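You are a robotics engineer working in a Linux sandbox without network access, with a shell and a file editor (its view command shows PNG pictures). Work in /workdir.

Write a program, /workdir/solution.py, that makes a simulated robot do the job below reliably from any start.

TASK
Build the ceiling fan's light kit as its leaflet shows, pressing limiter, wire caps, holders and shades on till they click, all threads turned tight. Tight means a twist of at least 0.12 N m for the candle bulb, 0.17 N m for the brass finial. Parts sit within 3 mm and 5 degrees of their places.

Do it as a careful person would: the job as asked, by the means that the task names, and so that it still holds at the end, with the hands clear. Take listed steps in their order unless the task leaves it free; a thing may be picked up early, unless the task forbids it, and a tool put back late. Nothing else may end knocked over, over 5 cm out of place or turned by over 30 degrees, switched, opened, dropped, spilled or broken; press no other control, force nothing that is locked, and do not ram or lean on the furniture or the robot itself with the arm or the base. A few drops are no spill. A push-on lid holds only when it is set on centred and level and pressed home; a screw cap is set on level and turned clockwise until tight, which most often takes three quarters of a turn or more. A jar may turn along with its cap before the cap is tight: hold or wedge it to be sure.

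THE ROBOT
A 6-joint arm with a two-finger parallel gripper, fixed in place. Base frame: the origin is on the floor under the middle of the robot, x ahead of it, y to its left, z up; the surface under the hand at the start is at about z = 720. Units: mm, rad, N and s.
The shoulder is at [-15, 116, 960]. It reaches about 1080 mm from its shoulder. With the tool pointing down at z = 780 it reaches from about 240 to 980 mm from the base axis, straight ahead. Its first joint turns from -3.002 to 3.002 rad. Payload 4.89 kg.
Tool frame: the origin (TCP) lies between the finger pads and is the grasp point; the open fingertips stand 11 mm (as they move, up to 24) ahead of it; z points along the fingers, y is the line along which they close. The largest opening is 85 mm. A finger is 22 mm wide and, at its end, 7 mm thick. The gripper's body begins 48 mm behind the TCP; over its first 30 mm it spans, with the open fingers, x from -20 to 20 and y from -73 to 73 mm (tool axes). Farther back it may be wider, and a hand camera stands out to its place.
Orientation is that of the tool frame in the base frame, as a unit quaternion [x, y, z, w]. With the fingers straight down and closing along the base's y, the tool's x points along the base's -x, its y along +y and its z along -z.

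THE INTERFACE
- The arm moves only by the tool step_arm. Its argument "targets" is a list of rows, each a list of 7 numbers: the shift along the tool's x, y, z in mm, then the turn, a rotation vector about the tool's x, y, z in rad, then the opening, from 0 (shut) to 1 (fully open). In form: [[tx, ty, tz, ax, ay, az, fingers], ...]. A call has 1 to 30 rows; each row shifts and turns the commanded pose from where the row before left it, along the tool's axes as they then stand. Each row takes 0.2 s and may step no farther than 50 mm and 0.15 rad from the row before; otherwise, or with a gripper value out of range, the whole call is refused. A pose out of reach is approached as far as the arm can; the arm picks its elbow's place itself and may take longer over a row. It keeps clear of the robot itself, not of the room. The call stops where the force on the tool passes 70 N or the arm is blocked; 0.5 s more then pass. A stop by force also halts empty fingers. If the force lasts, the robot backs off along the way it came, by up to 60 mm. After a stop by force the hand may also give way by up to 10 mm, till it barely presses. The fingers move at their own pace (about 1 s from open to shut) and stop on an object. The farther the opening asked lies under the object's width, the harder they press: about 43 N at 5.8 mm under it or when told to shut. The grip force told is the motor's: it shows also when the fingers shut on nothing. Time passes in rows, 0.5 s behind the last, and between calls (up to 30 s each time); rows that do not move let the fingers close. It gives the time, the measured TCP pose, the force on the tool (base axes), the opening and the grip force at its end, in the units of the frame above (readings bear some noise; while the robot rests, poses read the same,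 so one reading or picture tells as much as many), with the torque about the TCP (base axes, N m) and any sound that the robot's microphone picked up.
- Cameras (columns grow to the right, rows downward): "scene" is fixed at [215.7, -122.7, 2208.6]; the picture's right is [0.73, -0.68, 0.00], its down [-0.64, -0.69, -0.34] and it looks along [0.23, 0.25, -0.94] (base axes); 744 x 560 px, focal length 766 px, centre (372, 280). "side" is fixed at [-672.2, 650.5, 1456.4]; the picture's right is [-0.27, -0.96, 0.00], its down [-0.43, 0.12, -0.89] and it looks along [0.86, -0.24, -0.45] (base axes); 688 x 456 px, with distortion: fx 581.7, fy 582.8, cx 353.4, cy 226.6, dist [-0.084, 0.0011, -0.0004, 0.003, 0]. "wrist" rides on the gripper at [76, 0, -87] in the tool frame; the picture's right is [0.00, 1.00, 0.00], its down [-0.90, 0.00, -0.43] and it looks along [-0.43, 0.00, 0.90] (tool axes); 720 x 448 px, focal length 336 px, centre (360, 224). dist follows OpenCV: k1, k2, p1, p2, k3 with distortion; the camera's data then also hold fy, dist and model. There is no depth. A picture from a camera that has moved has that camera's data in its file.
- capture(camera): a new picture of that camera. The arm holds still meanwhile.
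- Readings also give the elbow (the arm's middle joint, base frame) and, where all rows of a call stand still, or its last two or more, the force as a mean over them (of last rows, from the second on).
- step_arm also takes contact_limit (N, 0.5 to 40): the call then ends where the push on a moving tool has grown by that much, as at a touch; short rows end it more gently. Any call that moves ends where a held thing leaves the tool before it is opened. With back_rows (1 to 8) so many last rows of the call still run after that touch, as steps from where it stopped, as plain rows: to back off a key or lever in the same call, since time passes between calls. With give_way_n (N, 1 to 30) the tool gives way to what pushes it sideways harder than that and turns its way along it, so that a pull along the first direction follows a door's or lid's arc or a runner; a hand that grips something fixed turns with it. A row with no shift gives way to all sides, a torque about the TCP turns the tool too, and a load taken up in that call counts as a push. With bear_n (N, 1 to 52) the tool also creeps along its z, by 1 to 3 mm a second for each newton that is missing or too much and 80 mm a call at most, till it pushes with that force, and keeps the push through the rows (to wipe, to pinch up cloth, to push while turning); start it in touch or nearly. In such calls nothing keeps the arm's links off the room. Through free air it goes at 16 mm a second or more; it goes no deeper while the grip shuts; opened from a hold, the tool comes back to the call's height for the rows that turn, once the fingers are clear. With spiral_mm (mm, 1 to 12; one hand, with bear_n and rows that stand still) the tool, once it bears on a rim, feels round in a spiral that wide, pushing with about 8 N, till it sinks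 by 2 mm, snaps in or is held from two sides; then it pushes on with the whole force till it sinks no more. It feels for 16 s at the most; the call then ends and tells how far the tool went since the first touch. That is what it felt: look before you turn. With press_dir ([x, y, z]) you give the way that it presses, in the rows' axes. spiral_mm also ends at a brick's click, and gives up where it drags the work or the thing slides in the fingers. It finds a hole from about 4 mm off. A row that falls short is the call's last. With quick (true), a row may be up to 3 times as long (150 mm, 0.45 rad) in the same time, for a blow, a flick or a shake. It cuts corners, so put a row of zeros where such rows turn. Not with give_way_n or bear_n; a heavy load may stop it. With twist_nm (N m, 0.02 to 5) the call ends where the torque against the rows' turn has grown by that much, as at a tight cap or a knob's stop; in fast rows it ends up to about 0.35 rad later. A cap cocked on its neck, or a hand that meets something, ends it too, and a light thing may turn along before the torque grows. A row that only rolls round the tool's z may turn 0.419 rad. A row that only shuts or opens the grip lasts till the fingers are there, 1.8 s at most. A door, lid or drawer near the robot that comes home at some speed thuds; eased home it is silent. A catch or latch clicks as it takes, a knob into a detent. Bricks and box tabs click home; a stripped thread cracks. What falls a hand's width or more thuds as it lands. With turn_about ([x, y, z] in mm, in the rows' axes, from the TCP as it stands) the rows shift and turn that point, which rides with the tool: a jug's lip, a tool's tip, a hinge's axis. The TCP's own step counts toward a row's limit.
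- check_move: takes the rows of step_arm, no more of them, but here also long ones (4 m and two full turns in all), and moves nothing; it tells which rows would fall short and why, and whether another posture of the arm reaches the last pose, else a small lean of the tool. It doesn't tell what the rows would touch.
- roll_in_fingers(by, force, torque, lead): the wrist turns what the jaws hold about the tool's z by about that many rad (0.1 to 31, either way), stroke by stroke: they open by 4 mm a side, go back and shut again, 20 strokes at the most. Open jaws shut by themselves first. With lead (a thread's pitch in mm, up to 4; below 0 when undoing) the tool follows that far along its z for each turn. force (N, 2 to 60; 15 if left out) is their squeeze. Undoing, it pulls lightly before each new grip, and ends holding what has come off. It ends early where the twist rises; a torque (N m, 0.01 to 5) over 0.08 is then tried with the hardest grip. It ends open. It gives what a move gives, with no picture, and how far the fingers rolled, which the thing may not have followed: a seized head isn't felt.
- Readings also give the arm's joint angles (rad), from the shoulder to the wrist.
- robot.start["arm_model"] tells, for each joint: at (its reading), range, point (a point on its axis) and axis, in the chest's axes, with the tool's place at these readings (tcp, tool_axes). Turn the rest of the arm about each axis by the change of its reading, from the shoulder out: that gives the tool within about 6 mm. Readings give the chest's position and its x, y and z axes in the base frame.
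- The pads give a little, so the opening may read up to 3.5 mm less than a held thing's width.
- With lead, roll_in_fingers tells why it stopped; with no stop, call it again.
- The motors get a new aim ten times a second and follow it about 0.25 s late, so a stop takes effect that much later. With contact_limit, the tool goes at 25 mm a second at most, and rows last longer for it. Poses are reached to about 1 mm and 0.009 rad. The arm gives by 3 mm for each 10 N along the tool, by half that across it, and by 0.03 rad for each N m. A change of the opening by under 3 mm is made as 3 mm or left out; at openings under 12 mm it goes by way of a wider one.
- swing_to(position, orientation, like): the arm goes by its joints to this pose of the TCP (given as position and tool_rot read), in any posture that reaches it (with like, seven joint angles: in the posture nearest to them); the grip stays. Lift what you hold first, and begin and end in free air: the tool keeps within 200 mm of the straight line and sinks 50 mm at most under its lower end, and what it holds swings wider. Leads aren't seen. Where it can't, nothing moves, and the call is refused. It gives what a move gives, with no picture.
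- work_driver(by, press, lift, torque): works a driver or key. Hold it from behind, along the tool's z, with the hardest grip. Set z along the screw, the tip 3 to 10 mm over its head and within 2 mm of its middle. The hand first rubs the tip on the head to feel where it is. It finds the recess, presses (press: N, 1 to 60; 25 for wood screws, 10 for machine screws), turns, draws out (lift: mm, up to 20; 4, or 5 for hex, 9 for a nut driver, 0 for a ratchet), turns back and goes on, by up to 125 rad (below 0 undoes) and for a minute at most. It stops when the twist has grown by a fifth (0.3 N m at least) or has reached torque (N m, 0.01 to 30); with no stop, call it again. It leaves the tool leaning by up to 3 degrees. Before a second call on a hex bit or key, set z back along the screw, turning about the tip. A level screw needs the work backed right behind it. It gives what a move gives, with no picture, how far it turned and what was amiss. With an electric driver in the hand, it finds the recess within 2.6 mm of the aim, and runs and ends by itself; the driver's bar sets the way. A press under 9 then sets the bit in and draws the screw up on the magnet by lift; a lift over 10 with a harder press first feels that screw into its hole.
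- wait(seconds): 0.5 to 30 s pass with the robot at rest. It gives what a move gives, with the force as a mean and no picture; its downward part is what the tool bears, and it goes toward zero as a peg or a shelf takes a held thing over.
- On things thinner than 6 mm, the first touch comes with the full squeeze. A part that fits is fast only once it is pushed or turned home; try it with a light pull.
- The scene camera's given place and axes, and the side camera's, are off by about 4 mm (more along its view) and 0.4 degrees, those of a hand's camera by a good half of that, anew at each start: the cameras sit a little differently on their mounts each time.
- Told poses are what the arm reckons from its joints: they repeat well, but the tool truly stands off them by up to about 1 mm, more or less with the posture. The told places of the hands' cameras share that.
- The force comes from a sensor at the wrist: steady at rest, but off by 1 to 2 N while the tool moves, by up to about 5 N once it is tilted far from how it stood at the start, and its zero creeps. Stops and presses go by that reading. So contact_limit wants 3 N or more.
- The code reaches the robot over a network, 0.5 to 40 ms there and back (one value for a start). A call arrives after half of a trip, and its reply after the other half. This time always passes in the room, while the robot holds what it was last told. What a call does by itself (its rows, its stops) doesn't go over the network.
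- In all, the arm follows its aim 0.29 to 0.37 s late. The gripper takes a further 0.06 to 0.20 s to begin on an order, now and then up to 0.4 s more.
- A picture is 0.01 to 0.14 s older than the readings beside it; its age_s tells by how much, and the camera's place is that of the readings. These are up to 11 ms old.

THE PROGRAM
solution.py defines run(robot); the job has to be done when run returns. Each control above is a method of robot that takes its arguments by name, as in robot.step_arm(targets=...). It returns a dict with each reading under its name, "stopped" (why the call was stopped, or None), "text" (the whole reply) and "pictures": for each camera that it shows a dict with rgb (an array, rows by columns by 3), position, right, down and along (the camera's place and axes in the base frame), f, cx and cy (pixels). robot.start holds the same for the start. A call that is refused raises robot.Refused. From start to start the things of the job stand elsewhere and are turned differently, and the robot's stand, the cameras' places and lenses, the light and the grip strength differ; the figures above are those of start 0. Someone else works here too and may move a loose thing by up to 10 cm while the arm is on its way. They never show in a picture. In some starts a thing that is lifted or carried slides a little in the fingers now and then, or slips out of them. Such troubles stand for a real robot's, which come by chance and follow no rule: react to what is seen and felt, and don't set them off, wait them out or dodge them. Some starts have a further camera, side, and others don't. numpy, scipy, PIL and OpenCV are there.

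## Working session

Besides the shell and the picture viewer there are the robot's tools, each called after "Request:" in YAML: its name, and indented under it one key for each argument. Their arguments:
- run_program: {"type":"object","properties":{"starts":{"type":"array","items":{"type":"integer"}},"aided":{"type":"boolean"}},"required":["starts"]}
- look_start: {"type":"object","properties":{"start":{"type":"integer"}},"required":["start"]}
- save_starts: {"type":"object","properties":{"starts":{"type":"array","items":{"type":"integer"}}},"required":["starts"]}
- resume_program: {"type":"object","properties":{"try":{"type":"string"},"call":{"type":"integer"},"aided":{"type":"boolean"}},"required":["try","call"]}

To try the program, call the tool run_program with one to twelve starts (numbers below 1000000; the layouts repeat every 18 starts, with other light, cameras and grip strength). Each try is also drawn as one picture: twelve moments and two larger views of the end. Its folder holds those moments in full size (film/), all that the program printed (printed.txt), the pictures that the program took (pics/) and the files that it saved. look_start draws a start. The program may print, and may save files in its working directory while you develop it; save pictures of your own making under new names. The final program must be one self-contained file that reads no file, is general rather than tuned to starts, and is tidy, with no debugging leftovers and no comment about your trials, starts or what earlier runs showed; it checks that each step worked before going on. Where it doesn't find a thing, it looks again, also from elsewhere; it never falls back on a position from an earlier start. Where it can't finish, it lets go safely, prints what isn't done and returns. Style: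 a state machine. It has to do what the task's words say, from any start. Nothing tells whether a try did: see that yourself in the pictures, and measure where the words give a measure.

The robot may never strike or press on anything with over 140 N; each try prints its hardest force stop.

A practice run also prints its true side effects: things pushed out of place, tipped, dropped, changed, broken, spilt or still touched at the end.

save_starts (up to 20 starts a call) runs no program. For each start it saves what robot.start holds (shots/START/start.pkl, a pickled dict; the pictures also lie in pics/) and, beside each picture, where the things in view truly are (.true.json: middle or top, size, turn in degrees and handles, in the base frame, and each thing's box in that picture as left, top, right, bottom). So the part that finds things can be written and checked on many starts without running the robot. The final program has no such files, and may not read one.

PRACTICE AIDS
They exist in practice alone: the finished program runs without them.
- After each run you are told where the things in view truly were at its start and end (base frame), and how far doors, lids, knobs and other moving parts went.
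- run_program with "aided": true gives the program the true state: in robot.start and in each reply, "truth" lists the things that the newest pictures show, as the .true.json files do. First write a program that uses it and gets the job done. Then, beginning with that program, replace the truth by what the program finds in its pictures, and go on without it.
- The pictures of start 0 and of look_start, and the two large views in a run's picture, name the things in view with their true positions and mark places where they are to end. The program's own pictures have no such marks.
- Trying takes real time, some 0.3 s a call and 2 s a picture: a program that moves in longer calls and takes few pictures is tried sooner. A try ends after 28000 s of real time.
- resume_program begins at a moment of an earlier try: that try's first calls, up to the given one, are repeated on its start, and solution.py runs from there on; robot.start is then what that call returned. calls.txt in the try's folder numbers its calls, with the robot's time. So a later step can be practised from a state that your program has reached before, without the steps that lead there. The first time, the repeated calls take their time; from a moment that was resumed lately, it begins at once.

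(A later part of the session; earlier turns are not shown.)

View /workdir/v/m.png

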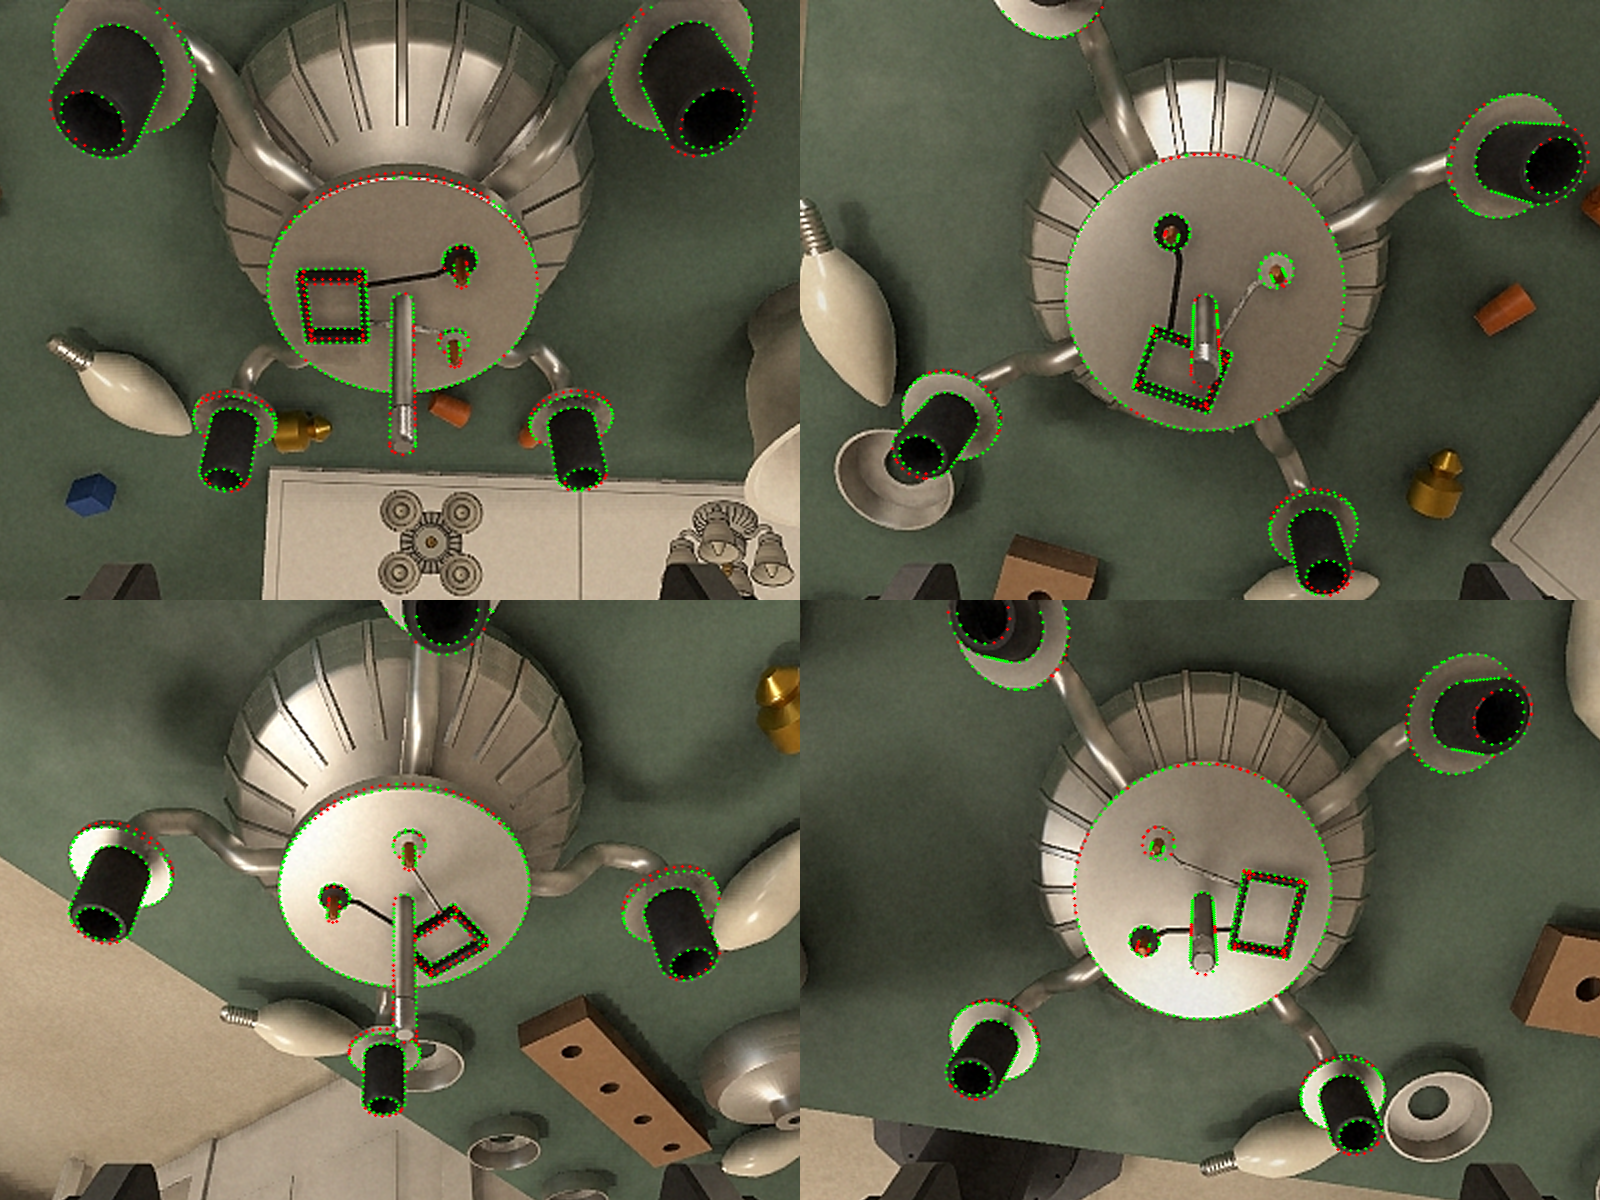

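```bash
cd /workdir && ls -la . src dev runs && wc -l src/*
```

```text
.:
total 56
drwxr-xr-x  9 agent agent  4096 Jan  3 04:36 .
drwxr-xr-x 22 root  root   4096 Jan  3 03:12 ..
drwxr-xr-x  2 agent agent  4096 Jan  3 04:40 dev
drwxr-xr-x  2 agent agent  4096 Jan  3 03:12 pics
drwxr-xr-x 32 agent agent  4096 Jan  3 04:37 runs
drwxr-xr-x 20 agent agent  4096 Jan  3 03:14 shots
-rw-r--r--  1 agent agent 10367 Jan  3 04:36 solution.py
drwxr-xr-x  2 agent agent  4096 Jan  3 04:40 src
drwxr-xr-x  3 agent agent  4096 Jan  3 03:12 start0
drwxr-xr-x  2 agent agent  4096 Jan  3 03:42 v

dev:
total 152
drwxr-xr-x 2 agent agent 4096 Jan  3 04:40 .
drwxr-xr-x 9 agent agent 4096 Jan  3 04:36 ..
-rw-r--r-- 1 agent agent 2596 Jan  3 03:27 cal0.pkl
-rw-r--r-- 1 agent agent 2062 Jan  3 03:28 cal0b.pkl
-rw-r--r-- 1 agent agent 2116 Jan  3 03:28 cal0c.pkl
-rw-r--r-- 1 agent agent 1506 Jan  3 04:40 dlib.py
-rw-r--r-- 1 agent agent 1430 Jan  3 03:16 e1.py
-rw-r--r-- 1 agent agent  832 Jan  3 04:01 e10.py
-rw-r--r-- 1 agent agent 1116 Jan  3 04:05 e11.py
-rw-r--r-- 1 agent agent  893 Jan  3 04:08 e12.py
-rw-r--r-- 1 agent agent 1316 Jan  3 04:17 e13.py
-rw-r--r-- 1 agent agent  693 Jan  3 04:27 e14.py
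-rw-r--r-- 1 agent agent 1746 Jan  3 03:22 e2.py
-rw-r--r-- 1 agent agent  945 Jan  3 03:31 e3.py
-rw-r--r-- 1 agent agent 2139 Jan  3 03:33 e4.py
-rw-r--r-- 1 agent agent 2499 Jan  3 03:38 e4lib.py
-rw-r--r-- 1 agent agent  878 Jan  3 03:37 e5.py
-rw-r--r-- 1 agent agent 1537 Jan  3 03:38 e6.py
-rw-r--r-- 1 agent agent  513 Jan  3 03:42 e7.py
-rw-r--r-- 1 agent agent  679 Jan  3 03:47 e8.py
-rw-r--r-- 1 agent agent  488 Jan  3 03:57 e9.py
-rw-r--r-- 1 agent agent 4881 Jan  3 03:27 geo_fit.py
-rw-r--r-- 1 agent agent 2086 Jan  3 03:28 geo_fit2.py
-rw-r--r-- 1 agent agent 2258 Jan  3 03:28 geo_fit3.py
-rw-r--r-- 1 agent agent 5015 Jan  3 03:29 geo_parts.py
-rw-r--r-- 1 agent agent 3573 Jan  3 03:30 geo_parts2.py
-rw-r--r-- 1 agent agent 2888 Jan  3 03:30 geo_parts3.py
-rw-r--r-- 1 agent agent  807 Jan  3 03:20 grid.py
-rw-r--r-- 1 agent agent 1077 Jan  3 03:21 kin.py
-rw-r--r-- 1 agent agent  697 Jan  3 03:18 mont.py
-rw-r--r-- 1 agent agent 1491 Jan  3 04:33 plotlay.py
-rw-r--r-- 1 agent agent 2921 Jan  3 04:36 s1.py
-rw-r--r-- 1 agent agent  528 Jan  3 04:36 t1.py
-rw-r--r-- 1 agent agent  797 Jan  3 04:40 t2.py
-rw-r--r-- 1 agent agent 3250 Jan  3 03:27 vis.py
-rw-r--r-- 1 agent agent 2621 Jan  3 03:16 xlib.py

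runs:
total 128
drwxr-xr-x 32 agent agent 4096 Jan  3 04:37 .
drwxr-xr-x  9 agent agent 4096 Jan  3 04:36 ..
drwxr-xr-x  3 agent agent 4096 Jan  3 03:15 002_start13
drwxr-xr-x  4 agent agent 4096 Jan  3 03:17 003_start0
drwxr-xr-x  4 agent agent 4096 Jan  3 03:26 004_start0
drwxr-xr-x  4 agent agent 4096 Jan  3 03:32 005_start1
drwxr-xr-x  4 agent agent 4096 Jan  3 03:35 006_start0
drwxr-xr-x  4 agent agent 4096 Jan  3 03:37 007_start0
drwxr-xr-x  4 agent agent 4096 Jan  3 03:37 008_start0
drwxr-xr-x  4 agent agent 4096 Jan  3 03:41 009_start0
drwxr-xr-x  4 agent agent 4096 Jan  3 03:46 010_start0
drwxr-xr-x  4 agent agent 4096 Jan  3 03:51 011_start0
drwxr-xr-x  4 agent agent 4096 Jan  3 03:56 012_start0
drwxr-xr-x  4 agent agent 4096 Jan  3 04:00 013_start0
drwxr-xr-x  4 agent agent 4096 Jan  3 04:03 014_start0
drwxr-xr-x  4 agent agent 4096 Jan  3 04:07 015_start0
drwxr-xr-x  4 agent agent 4096 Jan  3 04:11 016_start0
drwxr-xr-x  4 agent agent 4096 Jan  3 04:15 017_start0
drwxr-xr-x  4 agent agent 4096 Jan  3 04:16 018_start0
drwxr-xr-x  4 agent agent 4096 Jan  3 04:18 019_start0
drwxr-xr-x  4 agent agent 4096 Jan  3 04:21 020_start0
drwxr-xr-x  4 agent agent 4096 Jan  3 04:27 021_start0
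drwxr-xr-x  4 agent agent 4096 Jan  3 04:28 022_start0
drwxr-xr-x  4 agent agent 4096 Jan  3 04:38 023_start1
drwxr-xr-x  4 agent agent 4096 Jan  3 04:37 023_start2
drwxr-xr-x  4 agent agent 4096 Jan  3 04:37 023_start3
drwxr-xr-x  4 agent agent 4096 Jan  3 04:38 023_start4
drwxr-xr-x  4 agent agent 4096 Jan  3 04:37 023_start5
drwxr-xr-x  4 agent agent 4096 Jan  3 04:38 023_start6
drwxr-xr-x  4 agent agent 4096 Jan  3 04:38 023_start7
drwxr-xr-x  4 agent agent 4096 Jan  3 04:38 023_start8
drwxr-xr-x  4 agent agent 4096 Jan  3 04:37 023_start9

src:
total 40
drwxr-xr-x 2 agent agent  4096 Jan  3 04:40 .
drwxr-xr-x 9 agent agent  4096 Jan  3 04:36 ..
-rw-r--r-- 1 agent agent  7446 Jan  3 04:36 10_frames.py
-rw-r--r-- 1 agent agent 10835 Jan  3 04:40 20_shapes.py
-rw-r--r-- 1 agent agent  9822 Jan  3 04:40 30_vision.py
  205 src/10_frames.py
  211 src/20_shapes.py
  201 src/30_vision.py
  617 total
```

```bash
cd /workdir && cat src/10_frames.py src/20_shapes.py
```

```text
"""Builds the light kit of a ceiling fan in the order of its leaflet.

All things are found and measured with the wrist camera, by fitting shape models to the edges in its
pictures. Lengths are in mm, angles in rad, and poses are 4 x 4 matrices in the base frame.
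"""
import itertools
from dataclasses import dataclass, field

import cv2
import numpy as np
from scipy import ndimage
from scipy.spatial.transform import Rotation


class Setback(Exception):
    """A step did not work; the state machine decides how to go on."""


# ---------------------------------------------------------------------------------------------- frames

EX, EY, UP = np.eye(3)
DEG = np.pi / 180


def norm(v):
    return np.linalg.norm(v, axis=-1)


def unit(v):
    v = np.asarray(v, float)
    return v / np.maximum(norm(v), 1e-9)[..., None]


def heading(angle):
    return np.array([np.cos(angle), np.sin(angle), 0.0])


def bearing(v):
    return np.arctan2(v[1], v[0])


def spin(vector):
    return Rotation.from_rotvec(vector).as_matrix()


def axes(z, x):
    """The rotation with this z axis whose x axis lies nearest to x."""
    z = unit(z)
    x = unit(x - z * (x @ z))
    return np.column_stack([x, np.cross(z, x), z])


def frame(origin=(0, 0, 0), rotation=np.eye(3)):
    pose = np.eye(4)
    pose[:3, :3], pose[:3, 3] = rotation, origin
    return pose


def inverse(pose):
    return frame(-pose[:3, :3].T @ pose[:3, 3], pose[:3, :3].T)


def apply(pose, points):
    return points @ pose[:3, :3].T + pose[:3, 3]


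def shifted(pose, by):
    return frame(pose[:3, 3] + by, pose[:3, :3])


def nudged(pose, change):
    """The pose after a shift and a turn about its own origin, both along the outer axes."""
    return frame(pose[:3, 3] + change[:3], spin(change[3:]) @ pose[:3, :3])


def difference(pose, other):
    """The change that nudges the one pose into the other."""
    turn = Rotation.from_matrix(other[:3, :3] @ pose[:3, :3].T).as_rotvec()
    return np.concatenate([other[:3, 3] - pose[:3, 3], turn])


def between(pose, other, step, turn_step=0.14):
    """Evenly spaced poses after the one, up to the other."""
    change = difference(pose, other)
    count = int(max(norm(change[:3]) / step, norm(change[3:]) / turn_step)) + 1
    return [nudged(pose, change * k / count) for k in range(1, count + 1)]


def angle_between(a, b):
    return np.arccos(np.clip(unit(a) @ unit(b), -1, 1))


# ------------------------------------------------------------------------------------------ kinematics

SHOULDER = np.array([60.0, 0.0, 960.0])
UPPER_ARM, FOREARM, SIDE_STEP, WRIST, HAND = 425.0, 392.0, 134.0, 100.0, 242.1
JOINT_LOW = np.array([-2.9, -1.6, 0.16, -1.08, 0.35, -2.98])
JOINT_HIGH = np.array([2.9, 1.9, 2.8, 4.69, 2.79, 2.98])


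def arm_plane(swing):
    """The outward and the sideward direction of the arm at this angle of its first joint."""
    zero = np.zeros_like(swing)
    return np.stack([np.cos(swing), np.sin(swing), zero], -1), np.stack([-np.sin(swing), np.cos(swing), zero], -1)


def pitched(out, angle):
    return np.sin(angle)[..., None] * out + np.cos(angle)[..., None] * UP


def tool_rotation(joints):
    swing, lift, elbow, pitch, yaw, roll = joints
    out, side = arm_plane(swing)
    link = lift + elbow - pitch + np.pi / 2
    z = pitched(out, link + np.pi / 2) * np.sin(yaw) + side * np.cos(yaw)
    back = -pitched(out, link)
    return axes(z, back * np.cos(roll) + np.cross(z, back) * np.sin(roll))


def solve_arm(tools):
    """Joint angles for a stack of tool poses, whether they can be taken, and balls (centre, radius) round the links."""
    tools = np.asarray(tools)
    x, z = tools[:, :3, 0], tools[:, :3, 2]
    centre = tools[:, :3, 3] - HAND * z - SHOULDER
    radius = norm(centre[:, :2])
    swing = np.arctan2(centre[:, 1], centre[:, 0]) - np.arcsin(SIDE_STEP / np.maximum(radius, SIDE_STEP))
    out, side = arm_plane(swing)
    link = np.arctan2((z * out).sum(1), z[:, 2]) % (2 * np.pi) - np.pi / 2
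    along = pitched(out, link)
    end = centre - WRIST * along
    far, high = (end * out).sum(1), end[:, 2]
    cosine = (far ** 2 + high ** 2 - UPPER_ARM ** 2 - FOREARM ** 2) / (2 * UPPER_ARM * FOREARM)
    elbow = np.arccos(np.clip(cosine, -1, 1))
    lift = np.arctan2(far, high) - np.arctan2(FOREARM * np.sin(elbow), UPPER_ARM + FOREARM * np.cos(elbow))
    roll = np.arctan2((x * np.cross(z, -along)).sum(1), -(x * along).sum(1))
    yaw = np.arccos(np.clip((z * side).sum(1), -1, 1))
    joints = np.stack([swing, lift, elbow, lift + elbow + np.pi / 2 - link, yaw, roll], -1)
    possible = (radius > SIDE_STEP + 70) & ((joints > JOINT_LOW) & (joints < JOINT_HIGH)).all(1)
    knee, first = UPPER_ARM * pitched(out, lift), end - SIDE_STEP * side
    balls = [knee + (first - knee) * share for share in (0.0, 0.2, 0.4, 0.55, 0.7, 0.85)]
    balls += [knee + 138 * side] + [first + side * k for k in (-20, 25, 75)]
    balls += [end + along * k for k in (-25, 10, 50)] + [centre + z * k for k in (-25, 10, 50, 85)]
    radii = np.array([65, 52, 48, 46, 46, 46, 65] + [48] * 9 + [44], float)
    return joints, possible, np.stack(balls, 1) + SHOULDER, radii


FULL_OPENING = 85.0
PAD_WIDTH = 22.0


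def tip_ahead(opening):
    """How far the fingertips stand ahead of the TCP; they swing forward as they close."""
    return np.sqrt(57.3 ** 2 - (opening / 2 - 5.7) ** 2) - 32.9


# ------------------------------------------------------------------------------------------ arm driver

def tool_pose(reading):
    return frame(reading["position"], Rotation.from_quat(reading["tool_rot"]).as_matrix())


class Arm:
    """Moves the tool through absolute poses and keeps track of the pose that the robot aims at."""

    def __init__(self, robot):
        self.robot = robot
        self.reading = robot.start
        self.pose = self.aim = tool_pose(robot.start)
        self.width = min(robot.start["opening"], FULL_OPENING)
        self.clicks = 0

    @property
    def opening(self):
        return self.reading["opening"]

    def take(self, reading, yielded):
        self.reading, self.pose = reading, tool_pose(reading)
        self.clicks += any(sound in reading["text"].partition("heard")[2] for sound in ("snap", "click"))
        error = difference(self.aim, self.pose)
        error[:3] *= 1.0 if yielded or norm(error[:3]) > 1.6 else 0.25
        error[3:] *= 1.0 if norm(error[3:]) > 0.016 else 0.1
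        self.aim = nudged(self.aim, error)

    def follow(self, poses, rest=0, **options):
        """Goes through the poses, one to a row. Returns why it was stopped, or None."""
        poses = list(poses)
        poses += [poses[-1] if poses else self.aim] * rest
        for first in range(0, len(poses), 30):
            rows = []
            for pose in poses[first:first + 30]:
                change = difference(np.eye(4), inverse(self.aim) @ pose)
                rows.append([float(value) for value in change] + [self.width / FULL_OPENING])
                self.aim = pose
            reading = self.robot.step_arm(targets=rows, **options)
            self.take(reading, bool(reading["stopped"]) or "bear_n" in options)
            if reading["stopped"]:
                return reading["stopped"]
        return None

    def go(self, pose, step=40.0, **options):
        return self.follow(between(self.aim, pose, step), **options)

    def grip(self, width):
        self.width = float(np.clip(width, 0, FULL_OPENING))
        self.follow([self.aim])


# ---------------------------------------------------------------------------------------------- shapes

class Lathe:
    """A solid of revolution round z. Its profile (r, z) runs with the material on the left."""

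    MARGIN = 40

    def __init__(self, profile, creases=()):
        self.profile = np.array(profile, float)
        self.start, self.run = self.profile[:-1], np.diff(self.profile, axis=0)
        self.normals = unit(self.run[:, ::-1] * (1, -1))
        self.creases = creases
        wide, self.low, high = self.profile[:, 0].max(), self.profile[:, 1].min(), self.profile[:, 1].max()
        self.centre, self.radius = UP * (self.low + high) / 2, np.hypot(wide, (high - self.low) / 2)
        solid = np.zeros((int(2 * (high - self.low + 2 * self.MARGIN)), int(2 * (wide + self.MARGIN))), np.uint8)
        corners = (self.profile - (0, self.low - self.MARGIN)) * 2
        cv2.fillPoly(solid, [np.round(corners * 16).astype(np.int32)], 1, shift=4)
        self.gaps = (ndimage.distance_transform_edt(solid == 0) - ndimage.distance_transform_edt(solid)) / 2

    def edges(self, eye, spacing):
        """Points on the creases and outlines that face the eye, and their tangents."""
        points, tangents = [np.zeros((0, 3))], [np.zeros((0, 3))]
        for k, (r, z) in enumerate(self.start):
            if r > 0:
                turn = np.linspace(0, 2 * np.pi, max(8, int(2 * np.pi * r / spacing)), endpoint=False)
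                out, tangent = arm_plane(turn)
                facing = np.column_stack([out @ eye - r, np.full(len(turn), eye[2] - z)]) @ self.normals[[k - 1, k]].T > 0
                keep = facing.any(1) if k in self.creases else facing[:, 0] != facing[:, 1]
                points.append(out[keep] * r + UP * z)
                tangents.append(tangent[keep])
            (dr, dz), (nr, nz) = self.run[k], self.normals[k]
            cosine = (r - nz * (eye[2] - z) / nr) / max(norm(eye[:2]), 1e-6) if nr > 0.05 else 2
            if abs(cosine) < 1:
                count = max(1, int(np.hypot(dr, dz) / spacing))
                for side in (-1, 1):
                    out = heading(bearing(eye) + side * np.arccos(cosine))
                    line = out * dr + UP * dz
                    points.append(out * r + UP * z + np.outer((np.arange(count) + 0.5) / count, line))
                    tangents.append(np.tile(unit(line), (count, 1)))
        return np.concatenate(points), np.concatenate(tangents)

    def first_hit(self, eye, rays):
        """The share of each ray after which it meets the surface (infinite if it does not)."""
        (r, z), (dr, dz) = self.start.T, self.run.T
        dz = np.where(np.abs(dz) < 0.02, 0.02, dz)
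        slope, climb = dr / dz, rays[:, 2:]
        at_eye = r + slope * (eye[2] - z)
        a = (rays[:, :2] ** 2).sum(1, keepdims=True) - (slope * climb) ** 2
        b = (rays[:, :2] @ eye[:2])[:, None] - at_eye * slope * climb
        square = b * b - a * (eye[:2] @ eye[:2] - at_eye ** 2)
        root = np.sqrt(np.maximum(square, 0))
        shares = (-b + np.stack([root, -root])) / np.where(np.abs(a) < 1e-9, 1e-9, a)
        along = (eye[2] + shares * climb - z) / dz
        real = (square > 0) & (along >= 0) & (along <= 1) & (shares > 0)
        return np.where(real, shares, np.inf).min((0, 2))

    def distance(self, points):
        place = np.stack([points[:, 2] - self.low + self.MARGIN, norm(points[:, :2])], -1) * 2
        cell = np.clip(np.round(place), 0, np.array(self.gaps.shape) - 1).astype(int)
        beyond = np.maximum(norm(place - cell) - 1, 0) / 2
        return self.gaps[cell[:, 0], cell[:, 1]] + 0.7 * beyond


class Box:
    """A block between two corners."""

    def __init__(self, corner, opposite):
        self.centre = (np.array(corner, float) + opposite) / 2
        self.half = np.abs(np.array(opposite, float) - corner) / 2
        self.radius = norm(self.half)

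    def edges(self, eye, spacing):
        points, tangents = [np.zeros((0, 3))], [np.zeros((0, 3))]
        eye = eye - self.centre
        for axis, first, second in itertools.product(range(3), (-1, 1), (-1, 1)):
            signs = np.roll([0, first, second], axis)
            if (signs * eye > self.half).any():
                count = max(1, int(2 * self.half[axis] / spacing))
                shares = np.outer((np.arange(count) + 0.5) * 2 / count - 1, np.eye(3)[axis])
                points.append(self.centre + (signs + shares) * self.half)
                tangents.append(np.tile(np.eye(3)[axis], (count, 1)))
        return np.concatenate(points), np.concatenate(tangents)

    def first_hit(self, eye, rays):
        rays = np.where(np.abs(rays) < 1e-9, 1e-9, rays)
        shares = np.stack([self.centre - self.half - eye, self.centre + self.half - eye])[:, None] / rays
        enter, leave = shares.min(0).max(1), shares.max(0).min(1)
        return np.where((enter < leave) & (enter > 0), enter, np.inf)

    def distance(self, points):
        beyond = np.abs(points - self.centre) - self.half
        return norm(np.maximum(beyond, 0)) + np.minimum(beyond.max(1), 0)


@dataclass(eq=False)
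class Piece:
    """A shape at its place in a model. Only traced pieces are matched with the edges of a picture."""
    shape: object
    pose: np.ndarray = field(default_factory=frame)
    traced: bool = True


def placed(pieces, pose):
    return [Piece(piece.shape, pose @ piece.pose, piece.traced) for piece in pieces]


def beam(start, end, depth, width, across=EX):
    """An untraced block from one point to another."""
    line = np.subtract(end, start)
    block = Box((-width / 2, -depth / 2, 0), (width / 2, depth / 2, norm(line)))
    return Piece(block, frame(start, axes(line, across)), False)


def first_hits(pieces, eye, rays):
    """The share of each ray from the eye after which it meets one of the pieces."""
    shares, directions = np.full(len(rays), np.inf), unit(rays)
    for piece in pieces:
        centre = apply(piece.pose, piece.shape.centre) - eye
        near = centre @ centre - np.maximum(directions @ centre, 0) ** 2 < piece.shape.radius ** 2
        if near.any():
            rotation = piece.pose[:3, :3]
            hits = piece.shape.first_hit((eye - piece.pose[:3, 3]) @ rotation, rays[near] @ rotation)
            shares[near] = np.minimum(shares[near], hits)
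    return shares


def distances(pieces, points, within):
    """How far each point lies from the nearest piece, looking no farther than within."""
    gaps = np.zeros(len(points)) + within
    low, high = points.min(0), points.max(0)
    for piece in pieces:
        centre = apply(piece.pose, piece.shape.centre)
        if norm(centre - np.clip(centre, low, high)) < piece.shape.radius + gaps.max():
            near = ((points - centre) ** 2).sum(1) < (piece.shape.radius + np.maximum(gaps, 0)) ** 2
            if near.any():
                gaps[near] = np.minimum(gaps[near], piece.shape.distance(apply(inverse(piece.pose), points[near])))
    return gaps


# --------------------------------------------------------------------------------------------- the kit

def turned(profile, *creases):
    return [Piece(Lathe(profile, creases))]


SOCKETS = [np.array([x, y, 0.0]) for x, y in ((79.2, 79.2), (-79.2, 79.2), (-79.2, -79.2), (79.2, -79.2))]
POSTS = [np.array([-20.0, y, 0.0]) for y in (-19, 19)]


def fitter_model():
    base = Lathe([(0, 0), (78, 0), (78, 9), (70, 24), (55, 37), (38, 45), (38, 66), (0, 66)])
    pieces = [Piece(base, traced=False)]
    pieces += turned([(0, 70.5), (49.4, 70.5), (49.4, 73.5), (0, 73.5)], 2)
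    pieces += turned([(0, 73.5), (4, 73.5), (4, 141.5), (3, 142.5), (0, 142.5)])
    for corner, opposite in (((13, -15), (15.1, 15)), ((34.9, -15), (37, 15)),
                             ((15.1, -15), (34.9, -12.9)), ((15.1, 12.9), (34.9, 15))):
        pieces.append(Piece(Box((*corner, 73.5), (*opposite, 79.3))))
    post = turned([(0, 73.5), (5.9, 73.5), (5.9, 75.3), (2.2, 75.3), (2.2, 86.5), (0, 86.5)], 2)
    socket = turned([(0, 62.5), (19, 62.5), (19, 65.5), (10.86, 65.5), (10.86, 95.7), (9.6, 97.7), (7.65, 97.7),
                     (7.65, 82), (0, 82)], 2, 3, 6)
    for place in POSTS:
        pieces += placed(post, frame(place))
    for place in SOCKETS:
        pieces += placed(socket, frame(place))
        course = [unit(place) * r + UP * z for r, z in ((38, 56), (62, 56), (88, 34), (108, 38), (112, 62))]
        pieces += [beam(a, b, 12, 11, np.cross(UP, place)) for a, b in zip(course, course[1:])]
    return pieces


def rack_model():
    hole = turned([(6.6, 20), (6.6, 19.9), (6.7, 19.9), (6.7, 20), (6.6, 20)], 0)
    return [Piece(Box((-105, -24, 0), (105, 24, 20)))] + [placed(hole, frame(EX * x))[0] for x in RACK_HOLES]


def leaflet_model():
    sheet = Piece(Box((-210, -1, 0), (210, 1, 297)), frame(rotation=spin(-EX * 35 * DEG)))
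    return [sheet, Piece(Box((-180, 60, 0), (180, 200, 70)), traced=False)]


RACK_HOLES = (-81.0, -27.0, 27.0, 81.0)
MODELS = {
    "fitter": fitter_model(),
    "rack": rack_model(),
    "leaflet": leaflet_model(),
    "limiter": [Piece(Box((-9, -12, 0), (9, 12, 20)))],
    "cap": turned([(0, 11), (3.9, 11), (3.9, 0), (7.6, 0), (6.1, 21.5), (0, 21.5)], 2, 3, 4),
    "cover": turned([(47, 0), (41, 32), (12, 44), (12, 54), (4.67, 54), (4.67, 43), (39.5, 30), (45, 0), (47, 0)],
                    0, 1, 3, 4),
    "finial": turned([(0, 15), (5.2, 15), (5.2, 0), (8.2, 0), (12.05, 2.83), (12.05, 18.07), (5.8, 21.54),
                      (8.1, 28.15), (2.93, 34.5), (0, 34.5)], 2, 4, 5, 7, 8),
    "holder": turned([(11.57, 0), (29.5, 0), (29.05, 20), (27.3, 20), (27.3, 4), (11.57, 4), (11.57, 0)], 1, 2, 3, 5),
    "bulb": turned([(0, -2.5), (5.3, 0), (5.3, 18.95), (7.19, 18.95), (16.12, 34.87), (17.51, 46.38), (16.51, 58.37),
                    (11.94, 74.59), (5.95, 87.46), (2, 92.4), (0, 92.4)]),
    "shade": turned([(20.7, 0), (24.6, 0), (24.6, 12), (26, 19), (36, 36.6), (39, 48), (47, 89), (54, 96), (49.85, 96),
                     (43, 89), (35, 48), (32, 37.5), (22, 19.5), (20.7, 12), (20.7, 0)], 0, 1, 7, 8),
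}


def finger_model(opening):
    """The fingers in the tool frame, as far as they hide things from the wrist camera."""
    tip, half = tip_ahead(opening), opening / 2
    knuckle = (0, 55 + opening * 0.1, -63 - opening * 0.28)
    finger = [Piece(Box((-11.5, half + 0.3, tip - 39), (11.5, half + 8, tip + 0.5)), traced=False),
              Piece(Box((-9, half + 6, tip - 40), (9, half + 15, tip - 4)), traced=False),
              beam((0, half + 6, tip - 30), (0, half + 22, tip - 56), 22, 30),
              beam((0, half + 6, tip - 37), (0, 13, -78), 17, 41),
              beam((0, half + 25, tip - 48), knuckle, 18, 30)]
    palm = Piece(Box((-21, -35, -80), (21, 35, -47)), traced=False)
    return finger + placed(finger, frame(rotation=spin(UP * np.pi))) + [palm]
```

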